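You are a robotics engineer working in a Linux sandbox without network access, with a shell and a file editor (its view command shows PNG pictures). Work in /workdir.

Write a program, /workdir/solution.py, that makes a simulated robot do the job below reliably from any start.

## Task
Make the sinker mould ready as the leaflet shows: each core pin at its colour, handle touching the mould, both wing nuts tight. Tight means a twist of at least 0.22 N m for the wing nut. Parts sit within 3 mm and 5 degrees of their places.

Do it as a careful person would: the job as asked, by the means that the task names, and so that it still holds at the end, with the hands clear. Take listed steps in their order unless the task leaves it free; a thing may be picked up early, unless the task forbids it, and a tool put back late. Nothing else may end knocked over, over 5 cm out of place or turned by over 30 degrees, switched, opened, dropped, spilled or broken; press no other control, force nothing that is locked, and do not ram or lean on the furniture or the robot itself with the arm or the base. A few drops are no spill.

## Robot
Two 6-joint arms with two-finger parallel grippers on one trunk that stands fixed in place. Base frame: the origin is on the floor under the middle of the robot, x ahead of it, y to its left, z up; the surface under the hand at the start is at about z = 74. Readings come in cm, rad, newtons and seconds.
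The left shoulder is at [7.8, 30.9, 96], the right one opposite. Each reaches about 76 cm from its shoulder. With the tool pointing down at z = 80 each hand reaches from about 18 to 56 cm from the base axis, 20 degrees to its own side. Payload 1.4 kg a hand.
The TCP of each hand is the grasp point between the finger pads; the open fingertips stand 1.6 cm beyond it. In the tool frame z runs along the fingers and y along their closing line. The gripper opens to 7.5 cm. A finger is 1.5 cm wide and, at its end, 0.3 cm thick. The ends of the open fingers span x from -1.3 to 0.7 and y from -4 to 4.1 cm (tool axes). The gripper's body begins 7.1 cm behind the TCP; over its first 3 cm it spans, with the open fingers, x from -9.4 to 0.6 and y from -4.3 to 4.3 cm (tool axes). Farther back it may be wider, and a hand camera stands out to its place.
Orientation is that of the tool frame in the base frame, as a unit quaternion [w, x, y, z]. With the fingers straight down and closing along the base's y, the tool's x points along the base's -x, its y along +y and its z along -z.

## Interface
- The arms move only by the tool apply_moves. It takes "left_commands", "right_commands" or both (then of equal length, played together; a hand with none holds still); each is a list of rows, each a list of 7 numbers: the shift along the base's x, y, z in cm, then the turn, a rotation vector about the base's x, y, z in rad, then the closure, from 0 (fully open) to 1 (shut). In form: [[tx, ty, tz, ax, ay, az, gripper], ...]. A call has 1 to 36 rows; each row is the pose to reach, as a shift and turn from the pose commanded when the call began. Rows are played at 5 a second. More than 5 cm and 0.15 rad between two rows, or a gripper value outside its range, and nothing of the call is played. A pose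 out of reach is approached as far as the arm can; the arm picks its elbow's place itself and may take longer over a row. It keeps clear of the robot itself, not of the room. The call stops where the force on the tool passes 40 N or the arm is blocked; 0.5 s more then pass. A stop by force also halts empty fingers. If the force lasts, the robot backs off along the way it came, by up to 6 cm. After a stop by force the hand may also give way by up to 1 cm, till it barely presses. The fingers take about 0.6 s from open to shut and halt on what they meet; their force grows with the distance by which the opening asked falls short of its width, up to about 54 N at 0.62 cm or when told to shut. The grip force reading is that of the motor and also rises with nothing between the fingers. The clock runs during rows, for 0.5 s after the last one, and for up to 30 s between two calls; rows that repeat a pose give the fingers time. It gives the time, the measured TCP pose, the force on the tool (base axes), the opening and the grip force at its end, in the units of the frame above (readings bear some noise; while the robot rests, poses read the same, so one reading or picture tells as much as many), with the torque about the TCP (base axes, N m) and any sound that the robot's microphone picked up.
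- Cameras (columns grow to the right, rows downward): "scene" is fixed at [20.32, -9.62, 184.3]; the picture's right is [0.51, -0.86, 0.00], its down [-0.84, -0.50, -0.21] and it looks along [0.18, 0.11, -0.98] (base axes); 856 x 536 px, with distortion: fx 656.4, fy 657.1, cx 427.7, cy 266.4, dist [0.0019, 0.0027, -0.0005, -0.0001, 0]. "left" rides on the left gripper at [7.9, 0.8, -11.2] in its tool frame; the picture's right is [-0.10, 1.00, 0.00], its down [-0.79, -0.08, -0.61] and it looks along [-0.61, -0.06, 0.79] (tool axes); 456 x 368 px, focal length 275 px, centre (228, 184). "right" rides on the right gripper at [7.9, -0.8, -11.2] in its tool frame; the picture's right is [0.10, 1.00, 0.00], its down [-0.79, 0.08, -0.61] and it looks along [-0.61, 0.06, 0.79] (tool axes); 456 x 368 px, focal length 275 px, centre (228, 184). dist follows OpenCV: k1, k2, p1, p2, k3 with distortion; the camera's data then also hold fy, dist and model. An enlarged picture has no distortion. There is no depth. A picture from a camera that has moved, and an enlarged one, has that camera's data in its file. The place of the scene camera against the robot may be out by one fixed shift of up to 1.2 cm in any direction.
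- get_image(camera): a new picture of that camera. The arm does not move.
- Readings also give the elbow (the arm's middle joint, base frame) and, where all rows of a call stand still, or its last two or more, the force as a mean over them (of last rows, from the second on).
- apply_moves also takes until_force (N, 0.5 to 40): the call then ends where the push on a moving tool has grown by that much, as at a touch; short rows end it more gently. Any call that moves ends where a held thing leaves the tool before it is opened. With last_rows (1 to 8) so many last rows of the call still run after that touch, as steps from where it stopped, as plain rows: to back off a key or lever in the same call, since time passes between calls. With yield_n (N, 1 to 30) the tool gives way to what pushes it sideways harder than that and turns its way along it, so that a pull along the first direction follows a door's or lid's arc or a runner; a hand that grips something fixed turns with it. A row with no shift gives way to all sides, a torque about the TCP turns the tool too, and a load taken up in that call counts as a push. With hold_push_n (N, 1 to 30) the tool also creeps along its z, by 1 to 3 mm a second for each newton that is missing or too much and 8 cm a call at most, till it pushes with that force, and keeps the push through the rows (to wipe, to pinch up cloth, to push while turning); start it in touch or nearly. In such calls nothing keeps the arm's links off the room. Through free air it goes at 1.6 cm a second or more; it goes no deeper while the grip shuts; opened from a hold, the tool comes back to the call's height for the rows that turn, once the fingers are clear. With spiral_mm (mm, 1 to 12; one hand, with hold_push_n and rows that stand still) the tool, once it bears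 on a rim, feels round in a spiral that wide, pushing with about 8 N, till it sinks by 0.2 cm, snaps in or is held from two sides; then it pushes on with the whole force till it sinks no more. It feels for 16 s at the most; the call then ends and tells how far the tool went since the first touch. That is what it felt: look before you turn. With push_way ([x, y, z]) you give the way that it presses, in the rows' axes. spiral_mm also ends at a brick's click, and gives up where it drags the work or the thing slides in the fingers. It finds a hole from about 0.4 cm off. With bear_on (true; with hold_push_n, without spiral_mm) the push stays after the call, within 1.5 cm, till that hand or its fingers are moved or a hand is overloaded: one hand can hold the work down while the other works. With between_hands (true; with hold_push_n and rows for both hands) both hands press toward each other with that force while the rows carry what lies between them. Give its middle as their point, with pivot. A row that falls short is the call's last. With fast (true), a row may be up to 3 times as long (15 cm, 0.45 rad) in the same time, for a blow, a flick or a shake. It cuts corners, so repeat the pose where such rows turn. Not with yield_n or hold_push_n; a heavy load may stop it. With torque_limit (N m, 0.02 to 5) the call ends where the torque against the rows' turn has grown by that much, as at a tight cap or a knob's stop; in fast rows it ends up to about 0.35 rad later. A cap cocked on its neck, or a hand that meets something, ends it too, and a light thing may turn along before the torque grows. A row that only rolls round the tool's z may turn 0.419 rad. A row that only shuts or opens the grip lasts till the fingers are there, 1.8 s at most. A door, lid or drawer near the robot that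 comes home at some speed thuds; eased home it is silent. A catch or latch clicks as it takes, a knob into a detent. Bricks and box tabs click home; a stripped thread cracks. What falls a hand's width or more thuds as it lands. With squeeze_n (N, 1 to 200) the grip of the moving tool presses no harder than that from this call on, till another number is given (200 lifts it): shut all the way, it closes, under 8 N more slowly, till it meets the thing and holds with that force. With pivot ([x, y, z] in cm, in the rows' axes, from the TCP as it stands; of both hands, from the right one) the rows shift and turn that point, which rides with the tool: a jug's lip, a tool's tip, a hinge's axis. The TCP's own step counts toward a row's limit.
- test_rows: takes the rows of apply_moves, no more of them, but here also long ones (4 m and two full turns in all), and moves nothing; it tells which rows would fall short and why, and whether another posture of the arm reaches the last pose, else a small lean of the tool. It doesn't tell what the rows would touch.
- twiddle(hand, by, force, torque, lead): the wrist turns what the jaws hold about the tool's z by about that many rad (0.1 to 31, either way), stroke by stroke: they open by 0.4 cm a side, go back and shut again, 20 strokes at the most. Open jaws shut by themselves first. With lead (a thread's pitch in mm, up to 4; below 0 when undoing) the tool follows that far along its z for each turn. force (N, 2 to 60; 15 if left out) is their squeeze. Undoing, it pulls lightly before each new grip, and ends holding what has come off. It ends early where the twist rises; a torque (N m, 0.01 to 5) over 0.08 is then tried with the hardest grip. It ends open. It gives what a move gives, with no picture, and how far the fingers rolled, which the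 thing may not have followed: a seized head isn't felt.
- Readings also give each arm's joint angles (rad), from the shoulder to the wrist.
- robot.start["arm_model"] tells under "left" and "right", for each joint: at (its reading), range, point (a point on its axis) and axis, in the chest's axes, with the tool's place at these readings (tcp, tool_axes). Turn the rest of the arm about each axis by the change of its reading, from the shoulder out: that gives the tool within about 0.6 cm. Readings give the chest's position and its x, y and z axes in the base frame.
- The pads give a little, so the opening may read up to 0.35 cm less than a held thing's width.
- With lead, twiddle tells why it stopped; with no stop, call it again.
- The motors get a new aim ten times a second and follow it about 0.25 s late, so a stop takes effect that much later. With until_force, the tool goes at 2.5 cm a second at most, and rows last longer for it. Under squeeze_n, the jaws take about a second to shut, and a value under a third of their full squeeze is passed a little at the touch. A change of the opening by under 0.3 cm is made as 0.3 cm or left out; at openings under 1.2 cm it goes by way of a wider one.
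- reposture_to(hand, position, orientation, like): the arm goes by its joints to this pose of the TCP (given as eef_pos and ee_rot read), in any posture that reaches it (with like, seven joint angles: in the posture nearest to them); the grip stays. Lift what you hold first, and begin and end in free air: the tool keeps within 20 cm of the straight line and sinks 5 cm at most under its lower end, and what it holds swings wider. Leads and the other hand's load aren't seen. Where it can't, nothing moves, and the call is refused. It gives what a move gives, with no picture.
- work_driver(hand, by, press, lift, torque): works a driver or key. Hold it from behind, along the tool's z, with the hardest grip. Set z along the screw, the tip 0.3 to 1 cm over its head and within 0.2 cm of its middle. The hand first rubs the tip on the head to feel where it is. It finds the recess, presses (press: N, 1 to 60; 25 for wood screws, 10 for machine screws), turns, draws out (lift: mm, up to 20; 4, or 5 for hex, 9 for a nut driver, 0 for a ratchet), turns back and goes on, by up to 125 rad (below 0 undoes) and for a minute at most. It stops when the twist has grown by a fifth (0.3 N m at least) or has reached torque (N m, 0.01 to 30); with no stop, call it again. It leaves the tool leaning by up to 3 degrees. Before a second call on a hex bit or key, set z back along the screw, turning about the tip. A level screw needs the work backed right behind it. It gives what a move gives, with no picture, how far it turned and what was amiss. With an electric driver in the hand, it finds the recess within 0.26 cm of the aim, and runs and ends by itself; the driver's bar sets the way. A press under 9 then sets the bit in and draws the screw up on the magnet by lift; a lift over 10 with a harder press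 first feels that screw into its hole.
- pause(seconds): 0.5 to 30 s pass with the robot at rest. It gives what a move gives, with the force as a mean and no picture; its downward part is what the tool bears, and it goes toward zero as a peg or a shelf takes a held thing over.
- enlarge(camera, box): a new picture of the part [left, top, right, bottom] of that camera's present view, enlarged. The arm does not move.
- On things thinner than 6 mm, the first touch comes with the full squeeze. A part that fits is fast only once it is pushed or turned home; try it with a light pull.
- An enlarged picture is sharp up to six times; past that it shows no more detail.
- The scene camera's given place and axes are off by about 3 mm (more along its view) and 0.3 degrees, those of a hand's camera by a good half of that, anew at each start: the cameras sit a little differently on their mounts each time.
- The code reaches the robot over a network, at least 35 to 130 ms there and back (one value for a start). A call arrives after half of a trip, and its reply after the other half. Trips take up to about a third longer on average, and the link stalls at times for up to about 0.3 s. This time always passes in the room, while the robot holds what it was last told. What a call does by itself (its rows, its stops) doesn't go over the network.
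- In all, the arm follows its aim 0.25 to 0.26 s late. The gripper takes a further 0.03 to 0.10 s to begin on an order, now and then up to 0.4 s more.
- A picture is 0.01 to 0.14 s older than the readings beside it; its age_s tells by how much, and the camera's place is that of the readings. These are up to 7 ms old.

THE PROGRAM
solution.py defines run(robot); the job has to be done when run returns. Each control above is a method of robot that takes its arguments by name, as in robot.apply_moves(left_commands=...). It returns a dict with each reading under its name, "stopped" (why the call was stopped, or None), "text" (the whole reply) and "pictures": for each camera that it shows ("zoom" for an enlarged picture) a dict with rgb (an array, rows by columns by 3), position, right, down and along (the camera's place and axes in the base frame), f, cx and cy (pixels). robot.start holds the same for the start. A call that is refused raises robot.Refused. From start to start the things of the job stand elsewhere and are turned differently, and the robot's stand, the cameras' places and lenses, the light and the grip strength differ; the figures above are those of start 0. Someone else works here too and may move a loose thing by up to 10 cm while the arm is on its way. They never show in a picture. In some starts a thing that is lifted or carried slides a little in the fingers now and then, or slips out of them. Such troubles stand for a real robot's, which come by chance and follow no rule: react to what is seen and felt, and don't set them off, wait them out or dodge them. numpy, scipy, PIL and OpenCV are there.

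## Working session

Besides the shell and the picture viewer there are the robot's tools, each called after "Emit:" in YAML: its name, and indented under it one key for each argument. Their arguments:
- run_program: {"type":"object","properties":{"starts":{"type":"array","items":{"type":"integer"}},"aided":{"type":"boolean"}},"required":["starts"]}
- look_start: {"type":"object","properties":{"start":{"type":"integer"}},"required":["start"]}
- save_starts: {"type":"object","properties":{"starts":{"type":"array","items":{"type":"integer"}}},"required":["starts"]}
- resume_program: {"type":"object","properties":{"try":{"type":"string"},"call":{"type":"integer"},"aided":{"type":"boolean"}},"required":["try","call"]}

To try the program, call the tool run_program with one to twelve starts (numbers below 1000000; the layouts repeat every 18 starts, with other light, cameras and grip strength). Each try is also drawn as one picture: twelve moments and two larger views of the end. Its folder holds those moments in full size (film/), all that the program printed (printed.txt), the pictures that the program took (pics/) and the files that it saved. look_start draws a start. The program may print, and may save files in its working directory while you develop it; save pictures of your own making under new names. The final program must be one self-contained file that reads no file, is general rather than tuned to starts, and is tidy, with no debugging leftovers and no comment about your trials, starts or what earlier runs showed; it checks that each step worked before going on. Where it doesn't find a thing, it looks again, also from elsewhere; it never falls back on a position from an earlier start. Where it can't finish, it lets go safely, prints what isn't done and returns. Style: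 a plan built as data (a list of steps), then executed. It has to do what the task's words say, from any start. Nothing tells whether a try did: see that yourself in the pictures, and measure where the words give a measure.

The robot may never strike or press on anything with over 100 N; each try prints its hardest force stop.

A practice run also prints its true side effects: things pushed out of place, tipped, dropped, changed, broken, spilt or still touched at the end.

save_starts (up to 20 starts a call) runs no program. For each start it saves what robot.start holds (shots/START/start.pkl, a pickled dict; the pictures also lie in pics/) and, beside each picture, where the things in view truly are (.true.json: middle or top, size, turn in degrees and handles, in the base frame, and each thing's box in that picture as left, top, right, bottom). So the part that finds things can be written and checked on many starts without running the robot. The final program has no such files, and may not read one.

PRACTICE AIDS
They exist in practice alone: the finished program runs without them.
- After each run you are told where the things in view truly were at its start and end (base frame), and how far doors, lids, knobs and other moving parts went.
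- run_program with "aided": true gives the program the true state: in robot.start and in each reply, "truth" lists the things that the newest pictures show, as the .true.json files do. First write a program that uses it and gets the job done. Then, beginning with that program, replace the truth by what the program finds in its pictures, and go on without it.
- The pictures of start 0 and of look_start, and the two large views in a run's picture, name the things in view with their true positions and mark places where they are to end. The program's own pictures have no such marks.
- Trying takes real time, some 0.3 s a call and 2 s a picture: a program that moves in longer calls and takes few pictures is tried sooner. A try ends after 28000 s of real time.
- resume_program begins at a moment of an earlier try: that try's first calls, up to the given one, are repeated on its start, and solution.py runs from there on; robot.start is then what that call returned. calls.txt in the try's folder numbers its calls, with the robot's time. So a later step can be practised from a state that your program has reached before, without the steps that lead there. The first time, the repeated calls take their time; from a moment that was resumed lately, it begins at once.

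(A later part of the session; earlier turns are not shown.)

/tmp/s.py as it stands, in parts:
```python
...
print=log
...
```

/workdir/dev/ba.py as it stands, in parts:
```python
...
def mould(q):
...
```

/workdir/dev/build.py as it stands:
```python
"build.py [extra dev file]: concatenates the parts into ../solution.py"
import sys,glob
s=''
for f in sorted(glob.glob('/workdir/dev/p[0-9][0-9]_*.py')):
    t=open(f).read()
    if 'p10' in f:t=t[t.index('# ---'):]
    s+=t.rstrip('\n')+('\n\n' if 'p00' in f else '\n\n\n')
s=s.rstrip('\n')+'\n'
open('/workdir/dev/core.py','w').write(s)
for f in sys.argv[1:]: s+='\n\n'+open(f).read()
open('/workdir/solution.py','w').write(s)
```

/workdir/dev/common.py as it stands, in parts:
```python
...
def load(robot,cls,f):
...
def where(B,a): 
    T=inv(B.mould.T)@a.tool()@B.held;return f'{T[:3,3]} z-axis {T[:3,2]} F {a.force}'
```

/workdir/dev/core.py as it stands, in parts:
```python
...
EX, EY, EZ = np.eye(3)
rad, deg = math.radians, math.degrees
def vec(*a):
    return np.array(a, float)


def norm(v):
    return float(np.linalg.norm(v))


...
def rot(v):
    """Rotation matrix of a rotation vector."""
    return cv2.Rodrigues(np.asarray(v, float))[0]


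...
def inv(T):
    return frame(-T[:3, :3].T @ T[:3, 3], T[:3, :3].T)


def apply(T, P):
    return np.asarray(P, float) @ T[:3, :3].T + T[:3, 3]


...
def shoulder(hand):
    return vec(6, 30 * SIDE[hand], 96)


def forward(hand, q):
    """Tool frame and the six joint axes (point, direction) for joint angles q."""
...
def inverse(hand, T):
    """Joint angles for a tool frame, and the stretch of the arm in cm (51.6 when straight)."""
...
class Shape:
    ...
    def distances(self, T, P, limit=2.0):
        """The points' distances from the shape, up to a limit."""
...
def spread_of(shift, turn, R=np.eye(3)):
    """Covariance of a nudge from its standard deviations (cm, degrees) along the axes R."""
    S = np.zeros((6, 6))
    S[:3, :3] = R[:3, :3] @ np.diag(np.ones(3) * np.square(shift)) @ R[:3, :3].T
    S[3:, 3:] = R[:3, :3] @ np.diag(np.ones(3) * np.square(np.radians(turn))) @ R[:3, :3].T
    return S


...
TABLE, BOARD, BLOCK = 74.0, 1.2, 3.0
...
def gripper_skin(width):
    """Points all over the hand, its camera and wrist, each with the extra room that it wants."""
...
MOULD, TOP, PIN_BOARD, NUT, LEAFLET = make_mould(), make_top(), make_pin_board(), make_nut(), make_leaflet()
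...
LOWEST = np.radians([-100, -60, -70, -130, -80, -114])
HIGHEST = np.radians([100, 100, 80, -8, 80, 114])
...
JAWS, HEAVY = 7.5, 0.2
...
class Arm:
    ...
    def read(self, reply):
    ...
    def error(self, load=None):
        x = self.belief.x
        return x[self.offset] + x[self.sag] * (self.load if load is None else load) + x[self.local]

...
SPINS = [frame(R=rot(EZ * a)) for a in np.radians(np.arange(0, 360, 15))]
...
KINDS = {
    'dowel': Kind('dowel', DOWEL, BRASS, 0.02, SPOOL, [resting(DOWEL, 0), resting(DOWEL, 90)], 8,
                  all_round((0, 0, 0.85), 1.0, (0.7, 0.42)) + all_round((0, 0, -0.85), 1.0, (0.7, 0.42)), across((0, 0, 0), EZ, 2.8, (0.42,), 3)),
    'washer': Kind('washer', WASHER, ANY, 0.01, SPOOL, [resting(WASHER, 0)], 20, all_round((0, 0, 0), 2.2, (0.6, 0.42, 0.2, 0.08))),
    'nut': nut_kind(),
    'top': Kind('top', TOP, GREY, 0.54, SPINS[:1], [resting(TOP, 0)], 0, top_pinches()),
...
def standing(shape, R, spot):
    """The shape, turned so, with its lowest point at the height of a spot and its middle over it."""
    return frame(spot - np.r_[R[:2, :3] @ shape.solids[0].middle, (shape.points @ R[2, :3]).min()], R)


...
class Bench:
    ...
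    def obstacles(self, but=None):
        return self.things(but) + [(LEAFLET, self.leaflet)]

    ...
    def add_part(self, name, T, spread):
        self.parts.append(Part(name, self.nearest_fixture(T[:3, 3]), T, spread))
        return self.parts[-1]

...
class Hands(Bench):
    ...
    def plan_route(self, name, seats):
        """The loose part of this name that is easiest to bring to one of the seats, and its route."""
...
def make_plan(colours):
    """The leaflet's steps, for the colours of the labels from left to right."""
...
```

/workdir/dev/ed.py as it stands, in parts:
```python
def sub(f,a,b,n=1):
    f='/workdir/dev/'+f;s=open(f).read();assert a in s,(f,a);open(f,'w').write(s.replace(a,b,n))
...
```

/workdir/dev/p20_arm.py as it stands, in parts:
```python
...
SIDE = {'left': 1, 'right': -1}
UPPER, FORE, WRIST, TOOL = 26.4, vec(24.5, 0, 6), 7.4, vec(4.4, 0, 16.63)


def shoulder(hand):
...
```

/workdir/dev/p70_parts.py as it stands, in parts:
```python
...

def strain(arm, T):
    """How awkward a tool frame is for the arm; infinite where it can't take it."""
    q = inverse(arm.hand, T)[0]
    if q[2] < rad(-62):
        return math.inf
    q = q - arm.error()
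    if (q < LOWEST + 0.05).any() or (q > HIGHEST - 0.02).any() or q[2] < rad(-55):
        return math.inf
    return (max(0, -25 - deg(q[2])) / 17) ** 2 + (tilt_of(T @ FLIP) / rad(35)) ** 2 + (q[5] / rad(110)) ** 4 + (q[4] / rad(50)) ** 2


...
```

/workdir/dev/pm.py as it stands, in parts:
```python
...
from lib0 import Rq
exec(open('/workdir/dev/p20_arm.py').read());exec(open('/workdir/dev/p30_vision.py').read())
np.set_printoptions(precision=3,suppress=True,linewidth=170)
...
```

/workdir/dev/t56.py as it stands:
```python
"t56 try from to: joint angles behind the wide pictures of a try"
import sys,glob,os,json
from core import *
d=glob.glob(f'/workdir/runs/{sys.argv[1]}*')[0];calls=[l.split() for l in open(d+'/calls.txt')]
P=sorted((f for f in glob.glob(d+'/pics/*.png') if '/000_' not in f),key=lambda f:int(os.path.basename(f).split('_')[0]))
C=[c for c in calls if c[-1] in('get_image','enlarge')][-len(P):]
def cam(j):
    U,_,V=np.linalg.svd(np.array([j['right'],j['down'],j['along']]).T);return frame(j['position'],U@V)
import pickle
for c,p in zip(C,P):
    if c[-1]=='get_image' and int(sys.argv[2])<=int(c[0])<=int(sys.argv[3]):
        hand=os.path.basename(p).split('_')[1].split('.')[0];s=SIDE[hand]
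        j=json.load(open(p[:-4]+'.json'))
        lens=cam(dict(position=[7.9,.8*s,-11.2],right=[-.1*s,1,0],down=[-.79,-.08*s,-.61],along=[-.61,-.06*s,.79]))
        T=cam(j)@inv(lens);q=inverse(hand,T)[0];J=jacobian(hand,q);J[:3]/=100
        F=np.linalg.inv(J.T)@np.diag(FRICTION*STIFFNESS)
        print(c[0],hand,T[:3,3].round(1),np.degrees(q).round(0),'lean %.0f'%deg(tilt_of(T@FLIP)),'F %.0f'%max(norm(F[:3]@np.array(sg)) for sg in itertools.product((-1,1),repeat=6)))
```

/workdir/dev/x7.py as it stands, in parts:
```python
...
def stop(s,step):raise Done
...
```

View /tmp/m.png

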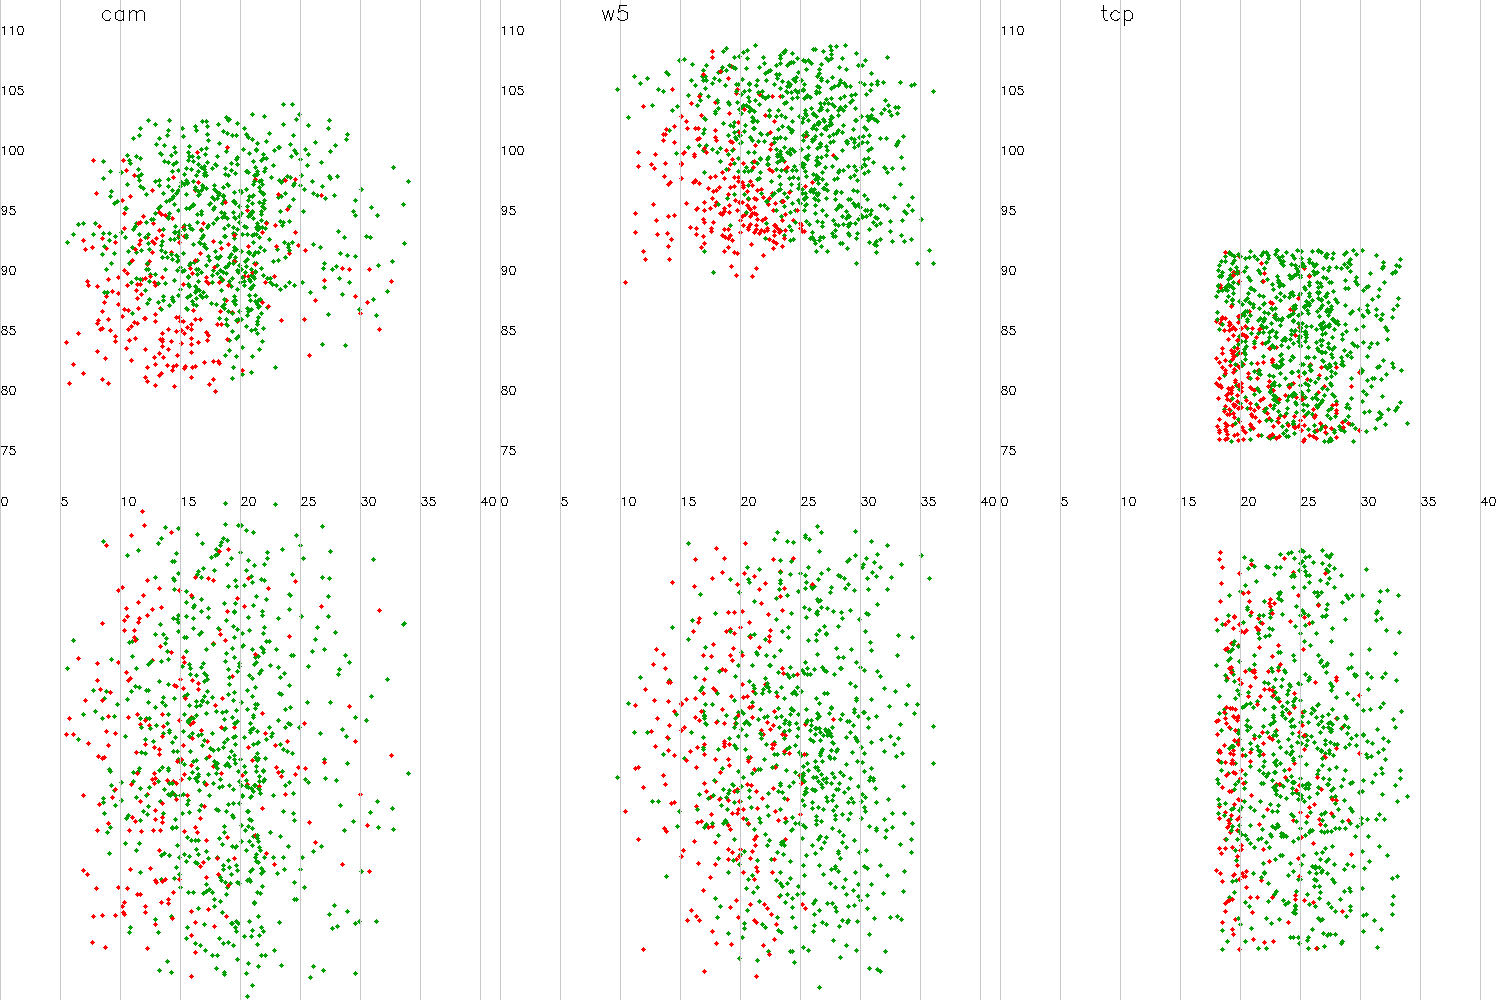

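```bash
cd /workdir/dev; grep -n -A32 "^def make_gripper" p40_shapes.py; grep -n -A18 "^def gripper_skin" p*.py | cut -d: -f2- | cut -c1-200; cat > t58.py <<'E'
import pickle,re,collections
from core import *
D=pickle.load(open('/workdir/runs/075_start620/probe.pkl','rb'))
bad=np.array(['body' in r for h,T,r in D]);S=gripper_skin(7.5)
W=np.array([apply(T,S[:,:3]) for h,T,r in D])
res=[]
for X in np.arange(13,20,.5):
  for Z in np.arange(80,90,.5):
    d=np.c_[W[...,0].ravel()-X,W[...,2].ravel()-Z];d=(np.linalg.norm(np.maximum(d,0),axis=1)+np.minimum(d.max(1),0)).reshape(W.shape[:2])-S[:,3]
    m=d.min(1)
    for t in (-.5,0,.5,1):res.append((((m<t)!=bad).sum(),X,Z,t,m[bad].max().round(1),np.sort(m[bad])[-10].round(1),m[~bad].min().round(1)))
for r in sorted(res)[:10]:print(r)
E
./r t58.py
```

```text
120:def make_gripper(width):
121-    """Fingers and body in the tool frame."""
122-    solids = [box((-9.4, 0.6), (-6.5, 6.5), (-13, -6.4))]
123-    for s in (-1, 1):
124-        cuts = [[(x, s * (width / 2 + y), z) for x in (back, FINGER_FRONT) for y in (0, thick)] for z, back, thick in FINGER]
125-        solids += [Solid(cuts[0] + cuts[1], DARK), Solid(cuts[1] + cuts[2], DARK), Solid(cuts[2] + cuts[3])]
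126-    return Shape(solids)
127-
128-
129-@functools.lru_cache(64)
130-def gripper_skin(width):
131-    """Points all over the hand, its camera and wrist, each with the extra room that it wants."""
132-    points = []
133-    for z in np.r_[np.arange(1.6, -1.2, -0.25), np.arange(-1.5, -7, -0.6)]:
134-        back, thick = (np.interp(-z, -FINGER[:, 0], FINGER[:, i]) for i in (1, 2))
135-        for x in np.linspace(back, FINGER_FRONT, int((FINGER_FRONT - back) / (0.25 if z > -1.2 else 0.6)) + 2):
136-            points += [(x, s * (width / 2 + y), z, 0) for s in (-1, 1) for y in (0, thick)]
137-    for x in np.linspace(-2.65, -9.4, 12):  # The brackets that carry the fingers.
138-        z = np.interp(x, (-9.4, -4.8, -2.65), (-4.9, -3.2, -1.14))
139-        points += [(x, s * (width / 2 + y), z, 0.1) for s in (-1, 1) for y in (0, np.interp(-z, -FINGER[:, 0], FINGER[:, 2]))]
140-    for xs, ys, zs in (((-9.4, 0.6), (-5.5, 5.5), (-10, -7.1)), ((6.6, 9.2), (-2, 2), (-12.7, -9.9)), ((-9, 0), (-4, 4), (-26, -14))):
141-        points += [(x, y, z, 0.5) for x in np.linspace(*xs, 6) for y in np.linspace(*ys, 6) for z in zs]
142-    return np.array(points)
143-
144-
145-MOULD, TOP, PIN_BOARD, NUT, LEAFLET = make_mould(), make_top(), make_pin_board(), make_nut(), make_leaflet()
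146-CLAMP_BOARD, BARE_BOARD = make_clamp_board(3), make_clamp_board(8.5)  # With the top on it, and without.
147-LABELS, STRIPE = Shape([box((-9, 9), (-7.6, -6), (-2.2, -2.18))]), Shape([box((-9, 9), (-2.82, -2.8), (0.55, 1.25))])
148-HANDLE_ROW = [turned([(-3.2, 0.85), (0, 0.85)], vec(x, -2.8, 0), EY, n=12) for x in GROOVES]
149-CLOSED_MOULD = Shape(MOULD.solids + TOP.solids + HANDLE_ROW, [m for m in (*MOULD.marks, *TOP.marks) if m[2] != 0])  # The seam hardly shows.
150-PINS = {colour: make_pin(r) for colour, r in SHAFTS.items()}
151-DOWEL = Shape([turned([(-1.4, 0.41), (-1.17, 0.5), (1.17, 0.5), (1.4, 0.41)], look=BRASS)],
152-              ring(1.4 * EZ, 0.41, weight=0.7) + ring(-1.4 * EZ, 0.41, weight=0.7, normal=-EZ))
130:def gripper_skin(width):
p40_shapes.py-131-    """Points all over the hand, its camera and wrist, each with the extra room that it wants."""
p40_shapes.py-132-    points = []

, 0], FINGER[:, i]) for i in (1, 2))

p40_shapes.py-136-            points += [(x, s * (width / 2 + y), z, 0) for s in (-1, 1) for y in (0, thick)]
  # The brackets that carry the fingers.
p40_shapes.py-138-        z = np.interp(x, (-9.4, -4.8, -2.65), (-4.9, -3.2, -1.14))
, 0], FINGER[:, 2]))]

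p40_shapes.py-141-        points += [(x, y, z, 0.5) for x in np.linspace(*xs, 6) for y in np.linspace(*ys, 6) for z in zs]
p40_shapes.py-142-    return np.array(points)
p40_shapes.py-143-
p40_shapes.py-144-
p40_shapes.py-145-MOULD, TOP, PIN_BOARD, NUT, LEAFLET = make_mould(), make_top(), make_pin_board(), make_nut(), make_leaflet()
p40_shapes.py-146-CLAMP_BOARD, BARE_BOARD = make_clamp_board(3), make_clamp_board(8.5)  # With the top on it, and without.
p40_shapes.py-147-LABELS, STRIPE = Shape([box((-9, 9), (-7.6, -6), (-2.2, -2.18))]), Shape([box((-9, 9), (-2.82, -2.8), (0.55, 1.25))])
p40_shapes.py-148-HANDLE_ROW = [turned([(-3.2, 0.85), (0, 0.85)], vec(x, -2.8, 0), EY, n=12) for x in GROOVES]
(np.int64(55), np.float64(16.5), np.float64(84.5), 0, np.float64(7.9), np.float64(4.9), np.float64(-1.3))
(np.int64(55), np.float64(17.0), np.float64(85.0), -0.5, np.float64(7.4), np.float64(4.2), np.float64(-1.8))
(np.int64(58), np.float64(15.5), np.float64(84.0), 1, np.float64(8.5), np.float64(5.9), np.float64(-0.3))
(np.int64(58), np.float64(16.0), np.float64(84.0), 0.5, np.float64(8.5), np.float64(5.6), np.float64(-0.8))
(np.int64(58), np.float64(16.0), np.float64(85.5), 0, np.float64(7.0), np.float64(4.4), np.float64(-0.9))
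(np.int64(58), np.float64(16.5), np.float64(86.0), -0.5, np.float64(6.5), np.float64(3.8), np.float64(-1.4))
(np.int64(60), np.float64(15.5), np.float64(84.5), 1, np.float64(8.0), np.float64(5.5), np.float64(-0.4))
(np.int64(60), np.float64(15.5), np.float64(85.0), 0.5, np.float64(7.6), np.float64(5.0), np.float64(-0.4))
(np.int64(60), np.float64(16.0), np.float64(84.5), 0.5, np.float64(8.0), np.float64(5.3), np.float64(-0.8))
(np.int64(61), np.float64(16.5), np.float64(85.0), 0, np.float64(7.5), np.float64(4.7), np.float64(-1.3))
```

```bash
cd /workdir/dev; cat >> t58.py <<'E'
d=np.c_[W[...,0].ravel()-16.5,W[...,2].ravel()-85];d=(np.linalg.norm(np.maximum(d,0),axis=1)+np.minimum(d.max(1),0)).reshape(W.shape[:2])-S[:,3];m=d.min(1)
for i in np.argsort(-m):
    h,T,r=D[i]
    if bad[i] and m[i]>.7:print(h,T[:3,3].round(0),np.degrees(inverse(h,T)[0]).round(0),m[i].round(1),'cam',apply(T,(7.9,0,-11.2)).round(0),'w5',forward(h,inverse(h,T)[0])[1][4][0].round(0),r.split('short by')[1][:22])
E
./r t58.py | tail -n +11
cat >> t56.py <<'E'
        S=gripper_skin(7.5);W=apply(T,S[:,:3]);d=np.c_[W[:,0]-16.5,W[:,2]-85];print('      plate',(np.linalg.norm(np.maximum(d,0),axis=1)+np.minimum(d.max(1),0)-S[:,3]).min().round(1),apply(T,(7.9,0,-11.2)).round(1))
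E
./r t56.py 074_start620 880 1010 | paste - - | cut -c1-150
```

```text
right [ 25. -22.  88.] [ 18. -25.  58. -58.   4.   9.] 7.5 cam [ 14. -25.  95.] w5 [ 23. -25. 105.]  0.7 cm and 0.017 rad;
left [26. 25. 90.] [  8. -32.  62. -58. -25.  -5.] 7.4 cam [13. 28. 95.] w5 [ 22.  32. 105.]  1.9 cm and 0.087 rad;
right [ 22. -26.  91.] [ -6. -42.  61. -43.  23. -11.] 6.9 cam [ 10. -31.  96.] w5 [ 18. -31. 107.]  4.9 cm and 0.14 rad; 
left [25. 27. 90.] [ 13. -38.  63. -56. -31.  16.] 6.0 cam [13. 32. 94.] w5 [ 20.  33. 105.]  2.8 cm and 0.105 rad;
left [24. 35. 87.] [ 21. -32.  65. -60.  -6.   6.] 5.7 cam [12. 33. 93.] w5 [ 20.  35. 104.]  5.5 cm and 0.157 rad;
left [23. 29. 87.] [ 12. -24.  60. -51. -15.   1.] 5.0 cam [12. 30. 95.] w5 [ 22.  33. 103.]  4.0 cm and 0.105 rad;
right [ 22. -20.  89.] [ 38. -29.  56. -49. -11.  17.] 5.0 cam [ 11. -23.  96.] w5 [ 19. -20. 106.]  1.5 cm and 0.035 rad;
left [24. 26. 87.] [-25. -34.  66. -60.  18. -16.] 4.8 cam [12. 26. 92.] w5 [ 19.  24. 103.]  2.9 cm and 0.087 rad;
left [23. 30. 88.] [  2. -22.  55. -45.   2. -15.] 4.7 cam [13. 27. 97.] w5 [ 23.  31. 105.]  2.2 cm and 0.07 rad; 
left [20. 35. 91.] [ 20. -42.  56. -37.   6. -21.] 4.7 cam [11. 28. 99.] w5 [ 18.  34. 109.]  3.6 cm and 0.14 rad; 
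right [ 25. -25.  86.] [-10. -21.  65. -64.  23.  17.] 4.6 cam [ 14. -26.  94.] w5 [ 23. -33. 101.]  0.4 cm and 0.017 rad;
right [ 20. -40.  89.] [-12. -54.  71. -53. -24.   2.] 4.4 cam [  9. -32.  93.] w5 [ 16. -32. 104.]  11.6 cm and 0.384 rad
right [ 19. -31.  92.] [-29. -34.  54. -28.  24. -19.] 4.3 cam [  8. -33. 100.] w5 [ 18. -36. 108.]  6.7 cm and 0.175 rad;
right [ 22. -38.  90.] [-59. -48.  70. -56.  36.  -5.] 4.1 cam [ 10. -32.  93.] w5 [ 12. -40. 104.]  11.5 cm and 0.506 rad
left [21. 24. 85.] [-20. -17.  60. -52.   5. -16.] 3.8 cam [12. 25. 94.] w5 [ 23.  24. 102.]  2.4 cm and 0.035 rad;
left [21. 30. 87.] [-17. -25.  60. -44.  21. -27.] 3.4 cam [11. 25. 95.] w5 [ 21.  26. 104.]  3.5 cm and 0.105 rad;
right [ 19. -37.  90.] [-34. -28.  53. -37.   5.   3.] 3.1 cam [ 11. -32. 100.] w5 [ 19. -39. 107.]  6.2 cm and 0.209 rad;
right [ 20. -26.  90.] [-21. -43.  65. -40.  31.   4.] 3.1 cam [  8. -27.  97.] w5 [ 17. -34. 105.]  5.5 cm and 0.227 rad;
left [23. 19. 88.] [-24. -50.  76. -70.  -8. -18.] 2.7 cam [10. 23. 91.] w5 [ 17.  25. 102.]  0.6 cm and 0.035 rad;
right [ 19. -25.  90.] [  9. -41.  59. -27.  -6.  96.] 2.6 cam [ 17. -16. 100.] w5 [ 17. -28. 107.]  0.5 cm and 0.052 rad;
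right [ 18. -25.  89.] [ -1. -26.  57. -25.   4.  91.] 2.6 cam [ 20. -18. 100.] w5 [ 20. -30. 105.]  0.4 cm and 0.035 rad;
right [ 25. -29.  85.] [ -6. -37.  74. -69.  13. -10.] 2.2 cam [ 12. -32.  90.] w5 [ 19. -31. 101.]  2.9 cm and 0.07 rad; 
right [ 22. -22.  84.] [ 35. -13.  60. -59. -12.   3.] 2.1 cam [ 13. -26.  93.] w5 [ 21. -19. 101.]  1.2 cm and 0.017 rad;
left [23. 27. 83.] [-24. -25.  72. -68.  20. -18.] 1.3 cam [11. 26. 89.] w5 [19. 24. 99.]  1.5 cm and 0.035 rad;
left [18. 30. 89.] [ 22. -51.  65. -33.  -6. -47.] 1.3 cam [12. 22. 98.] w5 [ 14.  33. 105.]  2.6 cm and 0.157 rad;
left [21. 31. 81.] [-10. -24.  74. -67.  13.   3.] 0.9 cam [10. 31. 90.] w5 [20. 28. 98.]  6.8 cm and 0.105 rad;
right [ 19. -36.  85.] [-23. -47.  73. -51.   9. -37.] 0.9 cam [  8. -38.  92.] w5 [ 16. -34. 102.]  10.3 cm and 0.14 rad;
right [ 18. -21.  86.] [ 44. -39.  68. -52. -13.  28.] 0.8 cam [  7. -23.  93.] w5 [ 15. -21. 103.]  4.9 cm and 0.087 rad;
right [ 21. -24.  85.] [ 32. -21.  62. -53.  -9.  -2.] 0.8 cam [ 11. -28.  94.] w5 [ 20. -21. 102.]  3.7 cm and 0.035 rad;
right [ 21. -32.  85.] [-36. -25.  66. -53.  23.   4.] 0.7 cam [ 11. -30.  94.] w5 [ 18. -39. 101.]  7.1 cm and 0.297 rad;
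883 right [ 52.4 -47.2  79. ] [-22.  65. -42. -25.  -7.  56.] lean 7 F 36	      plate 29.6 [ 50.7 -38.1  89.2]
886 right [ 31.  -18.3  77.2] [  24.   10.   71. -119.    4.   -6.] lean 38 F 21	      plate -0.0 [ 19.7 -25.   81.1]
894 right [ 32.1 -17.9  79.8] [  24.    3.   69. -111.    4.   -7.] lean 40 F 20	      plate 1.0 [ 20.7 -24.7  83.3]
897 right [ 30.6 -18.2  86.2] [ 29.  15.  25. -40.   1. -24.] lean 1 F 16	      plate 10.3 [ 26.  -24.6  97.4]
900 right [ 30.6 -17.7  86.2] [ 22.  16.  24. -39.   1.  25.] lean 2 F 16	      plate 12.0 [ 23.  -17.4  97.7]
903 right [ 31.2 -18.8  80.3] [  9.  24.  33. -51.  11.  65.] lean 13 F 16	      plate 10.0 [ 28.5 -14.4  93. ]
912 right [ 31.2 -18.8  77.9] [  9.  27.  35. -57.  11.  66.] lean 13 F 16	      plate 9.8 [ 28.5 -14.3  90.6]
915 right [ 31.2 -18.7  77.2] [  9.  29.  35. -58.  12.  66.] lean 13 F 16	      plate 9.9 [ 28.6 -14.3  89.9]
922 right [ 31.4 -18.6  80.5] [  9.  24.  33. -51.  12.  65.] lean 13 F 16	      plate 10.2 [ 28.7 -14.3  93.2]
925 right [29.5 -0.1 79.1] [ 51.  40.   5. -49.   1.   4.] lean 5 F 17	      plate 5.4 [23.7 -6.7 89.6]
934 right [29.3 -0.3 80.5] [ 51.  38.   4. -46.   1.   3.] lean 4 F 17	      plate 6.3 [23.7 -6.9 91.1]
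939 left [27.6  0.5 79.1] [-58.  20.  43. -96.  11.  -6.] lean 34 F 16	      plate -1.1 [18.5  9.5 84.1]
942 left [28.1  0.4 77.6] [ -59.   24.   43. -100.   15.   -5.] lean 36 F 15	      plate -1.1 [18.7  9.2 82.4]
948 left [28.3  0.3 76.5] [ -59.   26.   44. -104.   15.   -5.] lean 37 F 16	      plate -1.0 [18.8  9.1 81. ]
955 left [27.8 -0.3 79.7] [-60.  20.  42. -96.  15.  -6.] lean 36 F 15	      plate -1.2 [18.4  8.5 84.2]
958 left [42.9 -5.3 86.9] [-43.  49. -29. -40.  -1.   0.] lean 20 F 26	      plate 17.8 [34.9  2.6 94.6]
967 left [37.3  8.5 95.3] [-34.  25. -12. -23.  -2.   0.] lean 9 F 20	      plate 20.2 [ 29.6  14.1 105.1]
969 left [45.6 35.3 92.3] [  8.  31. -13. -27.  -1.  -0.] lean 9 F 21	      plate 23.7 [ 36.2  34.1 102.2]
973 right [ 43.5 -29.3  92.2] [  1.  24.  -3. -31.   1.   0.] lean 10 F 18	      plate 22.0 [ 33.9 -29.6 101.9]
974 right [ 43.5 -29.3  92.2] [  1.  24.  -3. -31.   1.   0.] lean 10 F 18	      plate 22.0 [ 33.9 -29.6 101.9]
977 right [43.8 -5.6 86.6] [ 33.  44. -22. -32.   0.  -0.] lean 10 F 23	      plate 19.4 [ 35.8 -10.9  96.3]
984 right [28.1 -1.1 90.1] [ 69.  28.   5. -30. -25. -60.] lean 25 F 18	      plate 4.8 [ 28.4  -4.6 103.3]
987 right [44.1 -5.8 86.9] [ 33.  44. -21. -33.  -0.  -1.] lean 10 F 23	      plate 19.6 [ 35.9 -11.2  96.5]
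992 left [27.6 -0.3 79.5] [-59.  27.  27. -74.  13.  -8.] lean 23 F 15	      plate 0.2 [18.9  7.3 86.9]
996 left [28.4  0.2 77.8] [-58.  29.  29. -79.  13.  -8.] lean 25 F 15	      plate 0.1 [19.4  7.6 85. ]
999 left [28.3  0.2 76.4] [-58.  31.  30. -81.  13.  -8.] lean 24 F 15	      plate -0.4 [19.4  7.7 83.7]
```

```bash
cd /workdir/dev; cat pl.py | head -50; cat ed.py; grep -n "HANDY" p9*.py | head -3; grep -n "def load" -A22 common.py
```

```text
import pickle,sys,numpy as np,cv2
def plot(series,W=560,H=400,title=''):
    im=np.full((H,W,3),255,np.uint8);al=np.vstack([np.c_[x,y] for x,y in series]);lo,hi=al.min(0),al.max(0);hi=hi+1e-9
    f=lambda x,y:(int(40+(x-lo[0])/(hi[0]-lo[0])*(W-50)),int(H-20-(y-lo[1])/(hi[1]-lo[1])*(H-40)))
    cols=[(255,0,0),(0,0,255),(0,150,0),(0,0,0),(200,0,200),(0,160,200)]
    cv2.line(im,f(lo[0],0),f(hi[0],0),(200,200,200));cv2.line(im,f(0,lo[1]),f(0,hi[1]),(200,200,200))
    for k,(x,y) in enumerate(series):
        for a,b in zip(x,y): cv2.circle(im,f(a,b),2,cols[k%6],-1)
    cv2.putText(im,f'{title} x {lo[0]:.2f}..{hi[0]:.2f} y {lo[1]:.2f}..{hi[1]:.2f}',(5,14),0,.5,(0,0,0));return im
def sub(f,a,b,n=1):
    f='/workdir/dev/'+f;s=open(f).read();assert a in s,(f,a);open(f,'w').write(s.replace(a,b,n))
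def cut(f,a,b,new):
    "replace from a up to (not including) b"
    f='/workdir/dev/'+f;s=open(f).read();i=s.index(a);j=s.index(b,i+1) if b else len(s);open(f,'w').write(s[:i]+new+s[j:])
p93_slide.py:3:HANDY = 46.0  # How far ahead of the robot the mould is easy to work on.
p95_job.py:28:        way = min(self.lanes(self.mould, self.mould.T[0, 3] - HANDY).values())
32:def load(robot,cls,f):
33-    class U(pickle.Unpickler):
34-        def persistent_load(s,k):return consts()[k]
35-    d=U(open(f,'rb')).load();st=robot.start;robot.start=pickle.load(open('/workdir/shots/0/start.pkl','rb'));B=cls(robot);robot.start=st
36-    B.belief.x,B.belief.P=d['x'],d['P'];STATE['calls']=d['calls']
37-    for h,a in B.arms.items():a.__dict__.update(d['arms'][h]);a.failed=getattr(a,'failed',[])
38-    for f in B.fixtures:f.found=True
39-    for q in d['parts']:
40-        p=Part.__new__(Part);p.confirmed=False;p.__dict__.update(q);p.anchor=B.fixtures[q['anchor']];B.parts.append(p)
41-    B.active=B.arms.get(d['active']);B.holding=None if d['holding'] is None else B.parts[d['holding']];B.__dict__.update(d['rest']);B.done={t:B.parts[i] if i>=0 else B.mould for t,i in d.get('done',{}).items()}
42-    if 'origin' in B.__dict__:
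43-        B.origins={f.name:f.T for f in B.fixtures}|{'mould':B.origin};B.leaflet=B.origin@frame((0,17,-3))
44-    if any(p.name=='top' and norm(gap(p.T,B.clamp_board.T@TOP_REST)[:3])>2 for p in B.parts):B.top_is_off()
45-    B.mould.closed=any(p.name=='top' for p in B.done.values())
46-    return B
47-def tru(name,B=None,near=None):
48-    "true centre in the true mould frame"
49-    if not STATE['truth0']:return ''
50-    tr=STATE['truth'];m=([t for t in tr if t['name']=='sinker mould'] or [STATE['mould']])[0];M=flat(*m['centre'][:2],77,rad(m['yaw']))@frame((0,2.1,0))
51-    return [(apply(inv(M),t['centre']).round(2).tolist(),t['tilt'],round(t['yaw']-m['yaw'])) for t in tr if name in t['name'] and norm(apply(inv(M),t['centre']))<16]
52-def mv(m): return m and f'{m.arm.hand} cost {m.cost:.1f} lean {deg(tilt_of(m.pick@FLIP)):.0f} w {m.width:.1f} open {m.opening:.1f} rel {m.release:.1f} goal lean {deg(tilt_of(m.goal@inv(inv(m.pick)@m.part)@FLIP)) if 0 else 0}'
53-def where(B,a): 
54-    T=inv(B.mould.T)@a.tool()@B.held;return f'{T[:3,3]} z-axis {T[:3,2]} F {a.force}'
```

```bash
cd /workdir/dev; cat > t59.py <<'E'
import pickle
from core import *
D=pickle.load(open('/workdir/runs/075_start620/probe.pkl','rb'))
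bad=np.array(['body' in r for h,T,r in D])
BULK=(((-9.4, 0.6), (-5.5, 5.5), (-10, -7.1)), ((6.6, 9.2), (-2, 2), (-12.7, -9.9)), ((-9, 0), (-4, 4), (-26, -14)))
C=np.array([c for b in BULK for c in itertools.product(*b)]+[(0,0,1.6)])
def off(h,T,R):
    P=apply(T,C)
    return np.hypot(*np.maximum(P[:,[0,2]]-(17,85),0).T).min(),(np.hypot(*(P-shoulder(h))[:,:2].T)-R).min()
for R in (6,7,8,9):
  O=np.array([off(h,T,R) for h,T,r in D])
  for m in (.5,1,1.5,2,2.5):
    x=O.min(1)<m;print(R,m,'missed',(bad&~x).sum(),'extra',(~bad&x).sum())
O=np.array([off(h,T,7) for h,T,r in D])
for i in np.where(bad&(O.min(1)>=1.5))[0]:print(D[i][1][:3,3].round(),O[i].round(1),D[i][2].split('short by')[1][:22])
E
./r t59.py
```

```text
6 0.5 missed 71 extra 42
6 1 missed 60 extra 64
6 1.5 missed 48 extra 96
6 2 missed 39 extra 134
6 2.5 missed 20 extra 166
7 0.5 missed 65 extra 54
7 1 missed 56 extra 80
7 1.5 missed 42 extra 116
7 2 missed 35 extra 160
7 2.5 missed 19 extra 189
8 0.5 missed 59 extra 76
8 1 missed 49 extra 107
8 1.5 missed 40 extra 142
8 2 missed 33 extra 180
8 2.5 missed 18 extra 206
9 0.5 missed 56 extra 104
9 1 missed 46 extra 129
9 1.5 missed 38 extra 160
9 2 missed 30 extra 202
9 2.5 missed 17 extra 228
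[ 20. -14.  85.] [ 2.3 20.9]  4.4 cm and 0.279 rad;
[20.  7. 86.] [3.5 6. ]  1.2 cm and 0.052 rad;
[23.  4. 84.] [ 2.1 10.1]  1.1 cm and 0.052 rad;
[21. 11. 82.] [ 3.4 11.9]  0.5 cm and 0.035 rad;
[18.  6. 83.] [1.8 7.6]  4.3 cm and 0.14 rad; 
[ 20. -16.  84.] [ 3.1 27.5]  3.1 cm and 0.105 rad;
[20.  6. 82.] [ 2.7 11.4]  0.7 cm and 0.017 rad;
[21. 16. 80.] [2.4 9.4]  2.0 cm and 0.122 rad;
[22. 25. 84.] [4.9 4.9]  0.4 cm and 0.035 rad;
[ 20. -10.  87.] [ 3.4 18.9]  1.7 cm and 0.105 rad;
[22. 26. 82.] [3.7 2.3]  0.6 cm and 0.017 rad;
[ 19. -15.  85.] [ 2.1 30.1]  3.3 cm and 0.122 rad;
[20.  8. 81.] [2.4 9.9]  1.6 cm and 0.105 rad;
[21. 27. 80.] [1.9 1.7]  2.3 cm and 0.14 rad; 
[20. 24. 85.] [3.1 4.3]  0.4 cm and 0.035 rad;
[19. -8. 87.] [ 2.4 22.7]  1.6 cm and 0.087 rad;
[ 19. -18.  83.] [ 2.3 30.5]  5.0 cm and 0.07 rad; 
[20. 27. 83.] [2.1 3.5]  1.4 cm and 0.087 rad;
[ 19. -12.  86.] [ 1.8 28.4]  3.0 cm and 0.157 rad;
[19. 16. 84.] [2.3 2.8]  2.2 cm and 0.122 rad;
[22.  4. 86.] [1.9 5.4]  0.8 cm and 0.052 rad;
[19.  8. 86.] [ 2.9 11.1]  1.4 cm and 0.052 rad;
[ 20. -34.  85.] [2.3 3.6]  0.5 cm and 0.0 rad; n
[22. 16. 81.] [ 1.8 29.2]  5.3 cm and 0.349 rad;
[ 24. -14.  81.] [2.3 6. ]  1.7 cm and 0.175 rad;
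[19. 16. 85.] [ 2.7 28.2]  3.6 cm and 0.105 rad;
[25.  5. 80.] [ 1.8 23.9]  2.3 cm and 0.192 rad;
[20. -1. 85.] [ 3.4 13.9]  1.1 cm and 0.07 rad; 
[19. 16. 84.] [ 2.1 23. ]  4.8 cm and 0.227 rad;
[19. -5. 85.] [3.  8.3]  2.7 cm and 0.105 rad;
[18. -0. 86.] [ 1.9 11.5]  2.1 cm and 0.052 rad;
[24.  7. 81.] [ 2.1 24. ]  1.0 cm and 0.052 rad;
[20. -4. 85.] [ 2.9 17.4]  0.8 cm and 0.052 rad;
[20.  7. 84.] [ 2.8 19.7]  3.6 cm and 0.209 rad;
[21. 16. 84.] [ 3.2 27.5]  2.0 cm and 0.052 rad;
[19.  7. 86.] [ 3.  21.3]  1.8 cm and 0.052 rad;
[ 20. -21.  84.] [3.1 3.4]  0.7 cm and 0.035 rad;
[ 19. -13.  80.] [2.  5.6]  3.7 cm and 0.175 rad;
[19. -8. 86.] [ 2.9 10.3]  1.2 cm and 0.035 rad;
[19. -1. 82.] [ 2.5 16.3]  0.6 cm and 0.0 rad; n
[20. -6. 83.] [3.2 8.2]  2.1 cm and 0.14 rad; 
[20.  1. 86.] [ 2.7 21.1]  1.0 cm and 0.07 rad; 
```

```bash
cd /workdir/dev; cat > t59.py <<'E'
import pickle
from core import *
D=pickle.load(open('/workdir/runs/075_start620/probe.pkl','rb'))
bad=np.array(['body' in r for h,T,r in D])
C=gripper_skin(7.5)[:,:3];print(len(C))
def off(h,T,R):
    P=apply(T,C)
    return np.hypot(*np.maximum(P[:,[0,2]]-(17,85),0).T).min(),(np.hypot(*(P-shoulder(h))[:,:2].T)-R).min()
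for R in (7,8,9):
  O=np.array([off(h,T,R) for h,T,r in D])
  for m in (.5,1,1.5,2,2.5):
    x=O.min(1)<m;print(R,m,'missed',(bad&~x).sum(),'extra',(~bad&x).sum())
O=np.array([off(h,T,7) for h,T,r in D])
for i in np.where(bad&(O.min(1)>=1.5))[0]:print(D[i][1][:3,3].round(),O[i].round(1),np.degrees(inverse(*D[i][:2])[0]).round(),D[i][2].split('short by')[1][:22])
E
./r t59.py; grep -n "^FINGER" p40_shapes.py
```

```text
1148
7 0.5 missed 1 extra 94
7 1 missed 0 extra 136
7 1.5 missed 0 extra 188
7 2 missed 0 extra 233
7 2.5 missed 0 extra 288
8 0.5 missed 1 extra 117
8 1 missed 0 extra 157
8 1.5 missed 0 extra 210
8 2 missed 0 extra 250
8 2.5 missed 0 extra 300
9 0.5 missed 1 extra 145
9 1 missed 0 extra 178
9 1.5 missed 0 extra 223
9 2 missed 0 extra 271
9 2.5 missed 0 extra 318
115:FINGER = np.array([(1.6, -0.62, 0.275), (-1.14, -2.65, 0.75), (-5.5, -4.7, 2.5), (-7.1, -5.6, 2.6)])  # z, back edge, thickness
116:FINGER_FRONT = 0.61
```

```bash
cd /workdir/dev; cat > e.py <<'E'
from ed import *
sub('p70_parts.py','''def strain(arm, T):
    """How awkward a tool frame is for the arm; infinite where it can't take it."""
    q = inverse(arm.hand, T)[0]
    if q[2] < rad(-62):
        return math.inf
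    q = q - arm.error()
    if (q < LOWEST + 0.05).any() or (q > HIGHEST - 0.02).any() or q[2] < rad(-55):
''','''def near_body(hand, T):
    """Whether the hand comes near the plate that carries the arms, or near the foot of its own arm."""
    if T[0, 3] > PLATE_EDGE[0] + 30:
        return False
    P = apply(T, gripper_skin(JAWS)[:, :3])
    plate, foot = np.maximum(P[:, ::2] - PLATE_EDGE, 0), (P - shoulder(hand))[:, :2]
    return min(np.hypot(*plate.T).min(), np.hypot(*foot.T).min() - FOOT) < 2


def strain(arm, T):
    """How awkward a tool frame is for the arm; infinite where it can't take it."""
    q = inverse(arm.hand, T)[0]
    if q[2] < rad(-62):
        return math.inf
    q = q - arm.error()
    if (q < LOWEST + 0.05).any() or (q > HIGHEST - 0.02).any() or q[2] < rad(-55) or near_body(arm.hand, T):
''')
sub('p20_arm.py','''UPPER, FORE, WRIST, TOOL = 26.4, vec(24.5, 0, 6), 7.4, vec(4.4, 0, 16.63)
''','''UPPER, FORE, WRIST, TOOL = 26.4, vec(24.5, 0, 6), 7.4, vec(4.4, 0, 16.63)
PLATE_EDGE, FOOT = vec(17, 85), 7.0  # x and z of the upper front edge of the plate that carries the arms; radius of an arm's foot.
''')
E
python e.py; python build.py; grep CHECKPOINT ../runs/073_start608/log.txt | tail -8; sed -n 1,31p common.py | cut -c1-220
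```

```text
[674 486s] CHECKPOINT before left washer on its stud
[729 527s] CHECKPOINT before right washer on its stud
[776 559s] CHECKPOINT before left nut on its stud
[839 596s] CHECKPOINT before right nut on its stud
[921 664s] CHECKPOINT before left nut tight
[1118 869s] CHECKPOINT before right nut tight
[1318 1075s] CHECKPOINT before mould in its place
[1375 1129s] CHECKPOINT before handles against the mould
import pickle,time,traceback
np.set_printoptions(precision=2,suppress=True,linewidth=170)
exec(open('/workdir/dev/dbg.py').read())
def stock(B,right=True):
    for a in B.arms.values(): a.resync();B.park(a)
    for h,F in(('right',(B.mould,B.clamp_board)),('left',(B.pin_board,))):
        a=B.arms[h];P=B.survey(a,SURVEY)
        for f in F:
            ok=B.locate(f,a,P);log(f.name,ok,f.T[:2,3],round(deg(yaw_of(f.T)),1));B.calibrate(a,f)
        if h=='right': B.labels=B.read_labels();B.stock_clamps()
        else: B.calibrate(a,B.mould);B.stock_pins()
    B.hunt('dowel',2,B.pin_board.T[:3,3]);B.hunt('nut',2,B.clamp_board.T[:3,3])
    for p in B.parts:log(p.name,p.middle().round(1),round(deg(tilt_of(p.T))),round(deg(yaw_of(p.T))))
class Pk(pickle.Pickler):
    def persistent_id(s,o):
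        if o is STATE.get('robot'):return 'robot'
        return CONST.get(id(o))
def consts():
    c={'MOULD':MOULD,'PB':PIN_BOARD,'CB':CLAMP_BOARD}
    for k,v in KINDS.items():c['k'+k]=v;c['s'+k]=v.shape
    return c
CONST={id(v):k for k,v in consts().items()}
def save(B,tag=''):
    STATE['robot']=B.robot;V=[(a,a.__dict__.pop('wide',0),a.__dict__.pop('views',0),a.__dict__.pop('reply')) for a in B.arms.values()]
    Pk(open(f"ck{STATE['calls']}.pkl",'wb')).dump((B.__dict__|{'arms':{h:a.__dict__ for h,a in B.arms.items()}},B.active and B.active.hand) if 0 else plain(B));log('CHECKPOINT',tag)
    for a,w,v,r in V:a.wide,a.views,a.reply=w,v,r
def plain(B):
    fx=list(B.fixtures)
    return dict(x=B.belief.x,P=B.belief.P,arms={h:{k:v for k,v in a.__dict__.items() if k not in('robot','belief','seen')} for h,a in B.arms.items()},
      parts=[dict(p.__dict__,anchor=fx.index(p.anchor)) for p in B.parts],active=B.active and B.active.hand,holding=B.holding and B.parts.index(B.holding),
      rest={k:v for k,v in B.__dict__.items() if k not in('robot','belief','arms','mould','pin_board','clamp_board','fixtures','parts','active','holding','done','plan')},calls=STATE['calls'],done={t:B.parts.index(p) if p
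```

```bash
cd /workdir/dev; cat > t60.py <<'E'
"planning for nuts that lie about, with and without the body rule"
import sys,os
os.chdir('/tmp')
exec(open('/workdir/dev/core.py').read());exec(open('/workdir/dev/common.py').read())
class R:start=None
B=load(R(),Job,'/workdir/runs/'+sys.argv[1]);print(B.mould.T[:3,3])
nb=near_body;rng=np.random.default_rng(int(sys.argv[2]));K=KINDS['nut'];plan=make_plan(['red','red','blue','blue','yellow','yellow'])
step=[s for s in plan if s.title=='right nut on its stud'][0];B.parts=[p for p in B.parts if p.home]
seats=[(B.mould.T@step.seat@t,0) for t in SPINS]
for i in range(int(sys.argv[3])):
    while True:
        at=vec(rng.uniform(26,56),rng.uniform(-55,10),TABLE)
        if min(s.distances(T,at[None]+.5*EZ,5)[0] for s,T in B.obstacles())>3.5:break
    k=rng.integers(1,5);T=standing(NUT,rot(EZ*rng.uniform(0,6.3))@K.rests[k][:3,:3],at);p=B.add_part('nut',T,spread_of(.1,1));o=[]
    for rule in (lambda *a:False,nb):
        near_body=rule;t=time.time()
        try:
            r=B.plan_route('nut',seats)[1];m=r.move
            o.append(f'{r.cost:5.1f} {m.arm.hand[0]} w{m.width:.1f} near {int(nb(m.arm.hand,m.pick))}{int(nb(m.arm.hand,m.goal@inv(T)@m.pick))} stop {None if r.stop is None else r.stop[:2,3].round()} {time.time()-t:.0f}s')
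        except Trouble:o.append('NONE')
    B.parts.remove(p);print(at[:2].round(),k,' | '.join(o),flush=True)
E
(timeout 560 ./r t60.py 073_start608/ck839.pkl 1 14 > /tmp/a.txt 2>&1 &  timeout 560 ./r t60.py 073_start600/ck1533.pkl 2 14 > /tmp/b.txt 2>&1; wait); cat /tmp/a.txt /tmp/b.txt
```

```text
[48.03 -4.78 77.  ]
[30.  7.] 1  10.3 l w4.1 near 00 stop [32.  0.] 2s |  10.3 l w4.1 near 00 stop [32.  0.] 2s
[36. -4.] 2  17.5 r w1.1 near 00 stop [32.  1.] 17s |  17.5 r w1.1 near 00 stop [32.  1.] 17s
[ 38. -42.] 3  17.4 r w1.1 near 00 stop [ 32. -18.] 11s |  17.4 r w1.1 near 00 stop [ 32. -18.] 11s
[ 34. -23.] 2  17.3 r w1.1 near 00 stop [32.  1.] 15s |  17.3 r w1.1 near 00 stop [32.  1.] 15s
[31.  8.] 2  17.3 l w1.1 near 00 stop [32. 18.] 19s |  17.3 l w1.1 near 00 stop [32. 18.] 17s
[ 27. -21.] 3  17.2 r w1.1 near 10 stop [ 32. -18.] 15s |  17.7 r w1.1 near 00 stop [ 32. -18.] 9s
[ 28. -13.] 4  17.7 l w4.1 near 10 stop [32. -0.] 27s |  18.4 l w4.1 near 00 stop [32. -1.] 15s
[34. -0.] 4  17.9 l w4.1 near 00 stop [32. -0.] 21s |  17.9 l w4.1 near 00 stop [32. -0.] 19s
[30. -2.] 1  10.1 r w4.1 near 10 stop [ 32. -18.] 3s |  15.9 r w4.1 near 00 stop [32.  0.] 7s
[32. -3.] 3  17.3 l w1.1 near 00 stop [32. 18.] 17s |  17.3 l w1.1 near 00 stop [32. 18.] 15s
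[28.  1.] 3  17.0 l w1.1 near 00 stop [32.  0.] 18s |  17.0 l w1.1 near 00 stop [32.  0.] 14s
[ 26. -13.] 4  17.7 r w4.1 near 10 stop [ 32. -18.] 24s |  19.3 r w4.1 near 00 stop [ 32. -17.] 8s
[ 32. -13.] 4  17.7 r w4.1 near 00 stop [32.  0.] 20s |  17.7 r w4.1 near 00 stop [32.  0.] 18s
[ 31. -24.] 4  17.6 r w4.1 near 00 stop [32.  0.] 15s |  17.6 r w4.1 near 00 stop [32.  0.] 12s
[46.67  0.19 77.  ]
[ 34. -36.] 2  17.4 r w1.1 near 00 stop [ 32. -18.] 11s |  17.4 r w1.1 near 00 stop [ 32. -18.] 9s
[ 32. -51.] 4  18.2 r w4.1 near 00 stop [32. 18.] 13s |  18.2 r w4.1 near 00 stop [32. 18.] 11s
[ 31. -27.] 3  17.3 r w1.1 near 00 stop [ 32. -18.] 13s |  17.3 r w1.1 near 00 stop [ 32. -18.] 11s
[ 32. -33.] 3  17.3 r w1.1 near 00 stop [ 32. -18.] 12s |  17.3 r w1.1 near 00 stop [ 32. -18.] 12s
[ 29. -48.] 4  18.4 r w4.1 near 10 stop [32. 18.] 19s |  18.1 r w4.1 near 00 stop [32.  0.] 14s
[ 42. -41.] 1  12.5 r w4.1 near 00 stop [32.  0.] 1s |  12.5 r w4.1 near 00 stop [32.  0.] 1s
[27. -9.] 3  17.2 l w1.1 near 00 stop [32. 18.] 16s |  17.2 l w1.1 near 00 stop [32. 18.] 13s
[ 32. -44.] 2  17.5 r w1.1 near 00 stop [32. -0.] 11s |  17.5 r w1.1 near 00 stop [32. -0.] 9s
[ 44. -48.] 1  10.1 r w4.1 near 00 stop [ 32. -18.] 2s |  10.1 r w4.1 near 00 stop [ 32. -18.] 2s
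[ 29. -26.] 1  10.1 r w4.1 near 01 stop [ 32. -18.] 2s |  10.0 r w4.1 near 00 stop [ 32. -18.] 2s
[54. -6.] 1  13.8 r w4.1 near 00 stop [ 32. -18.] 4s |  13.8 r w4.1 near 00 stop [ 32. -18.] 4s
[ 33. -10.] 3  17.3 r w1.1 near 00 stop [ 32. -18.] 17s |  17.3 r w1.1 near 00 stop [ 32. -18.] 15s
[ 27. -36.] 2  17.5 r w1.1 near 00 stop [ 32. -18.] 9s |  17.4 r w1.1 near 00 stop [ 32. -18.] 7s
[ 26. -36.] 4  18.2 r w4.1 near 00 stop [32. 18.] 16s |  18.2 r w4.1 near 00 stop [32. 18.] 15s
```

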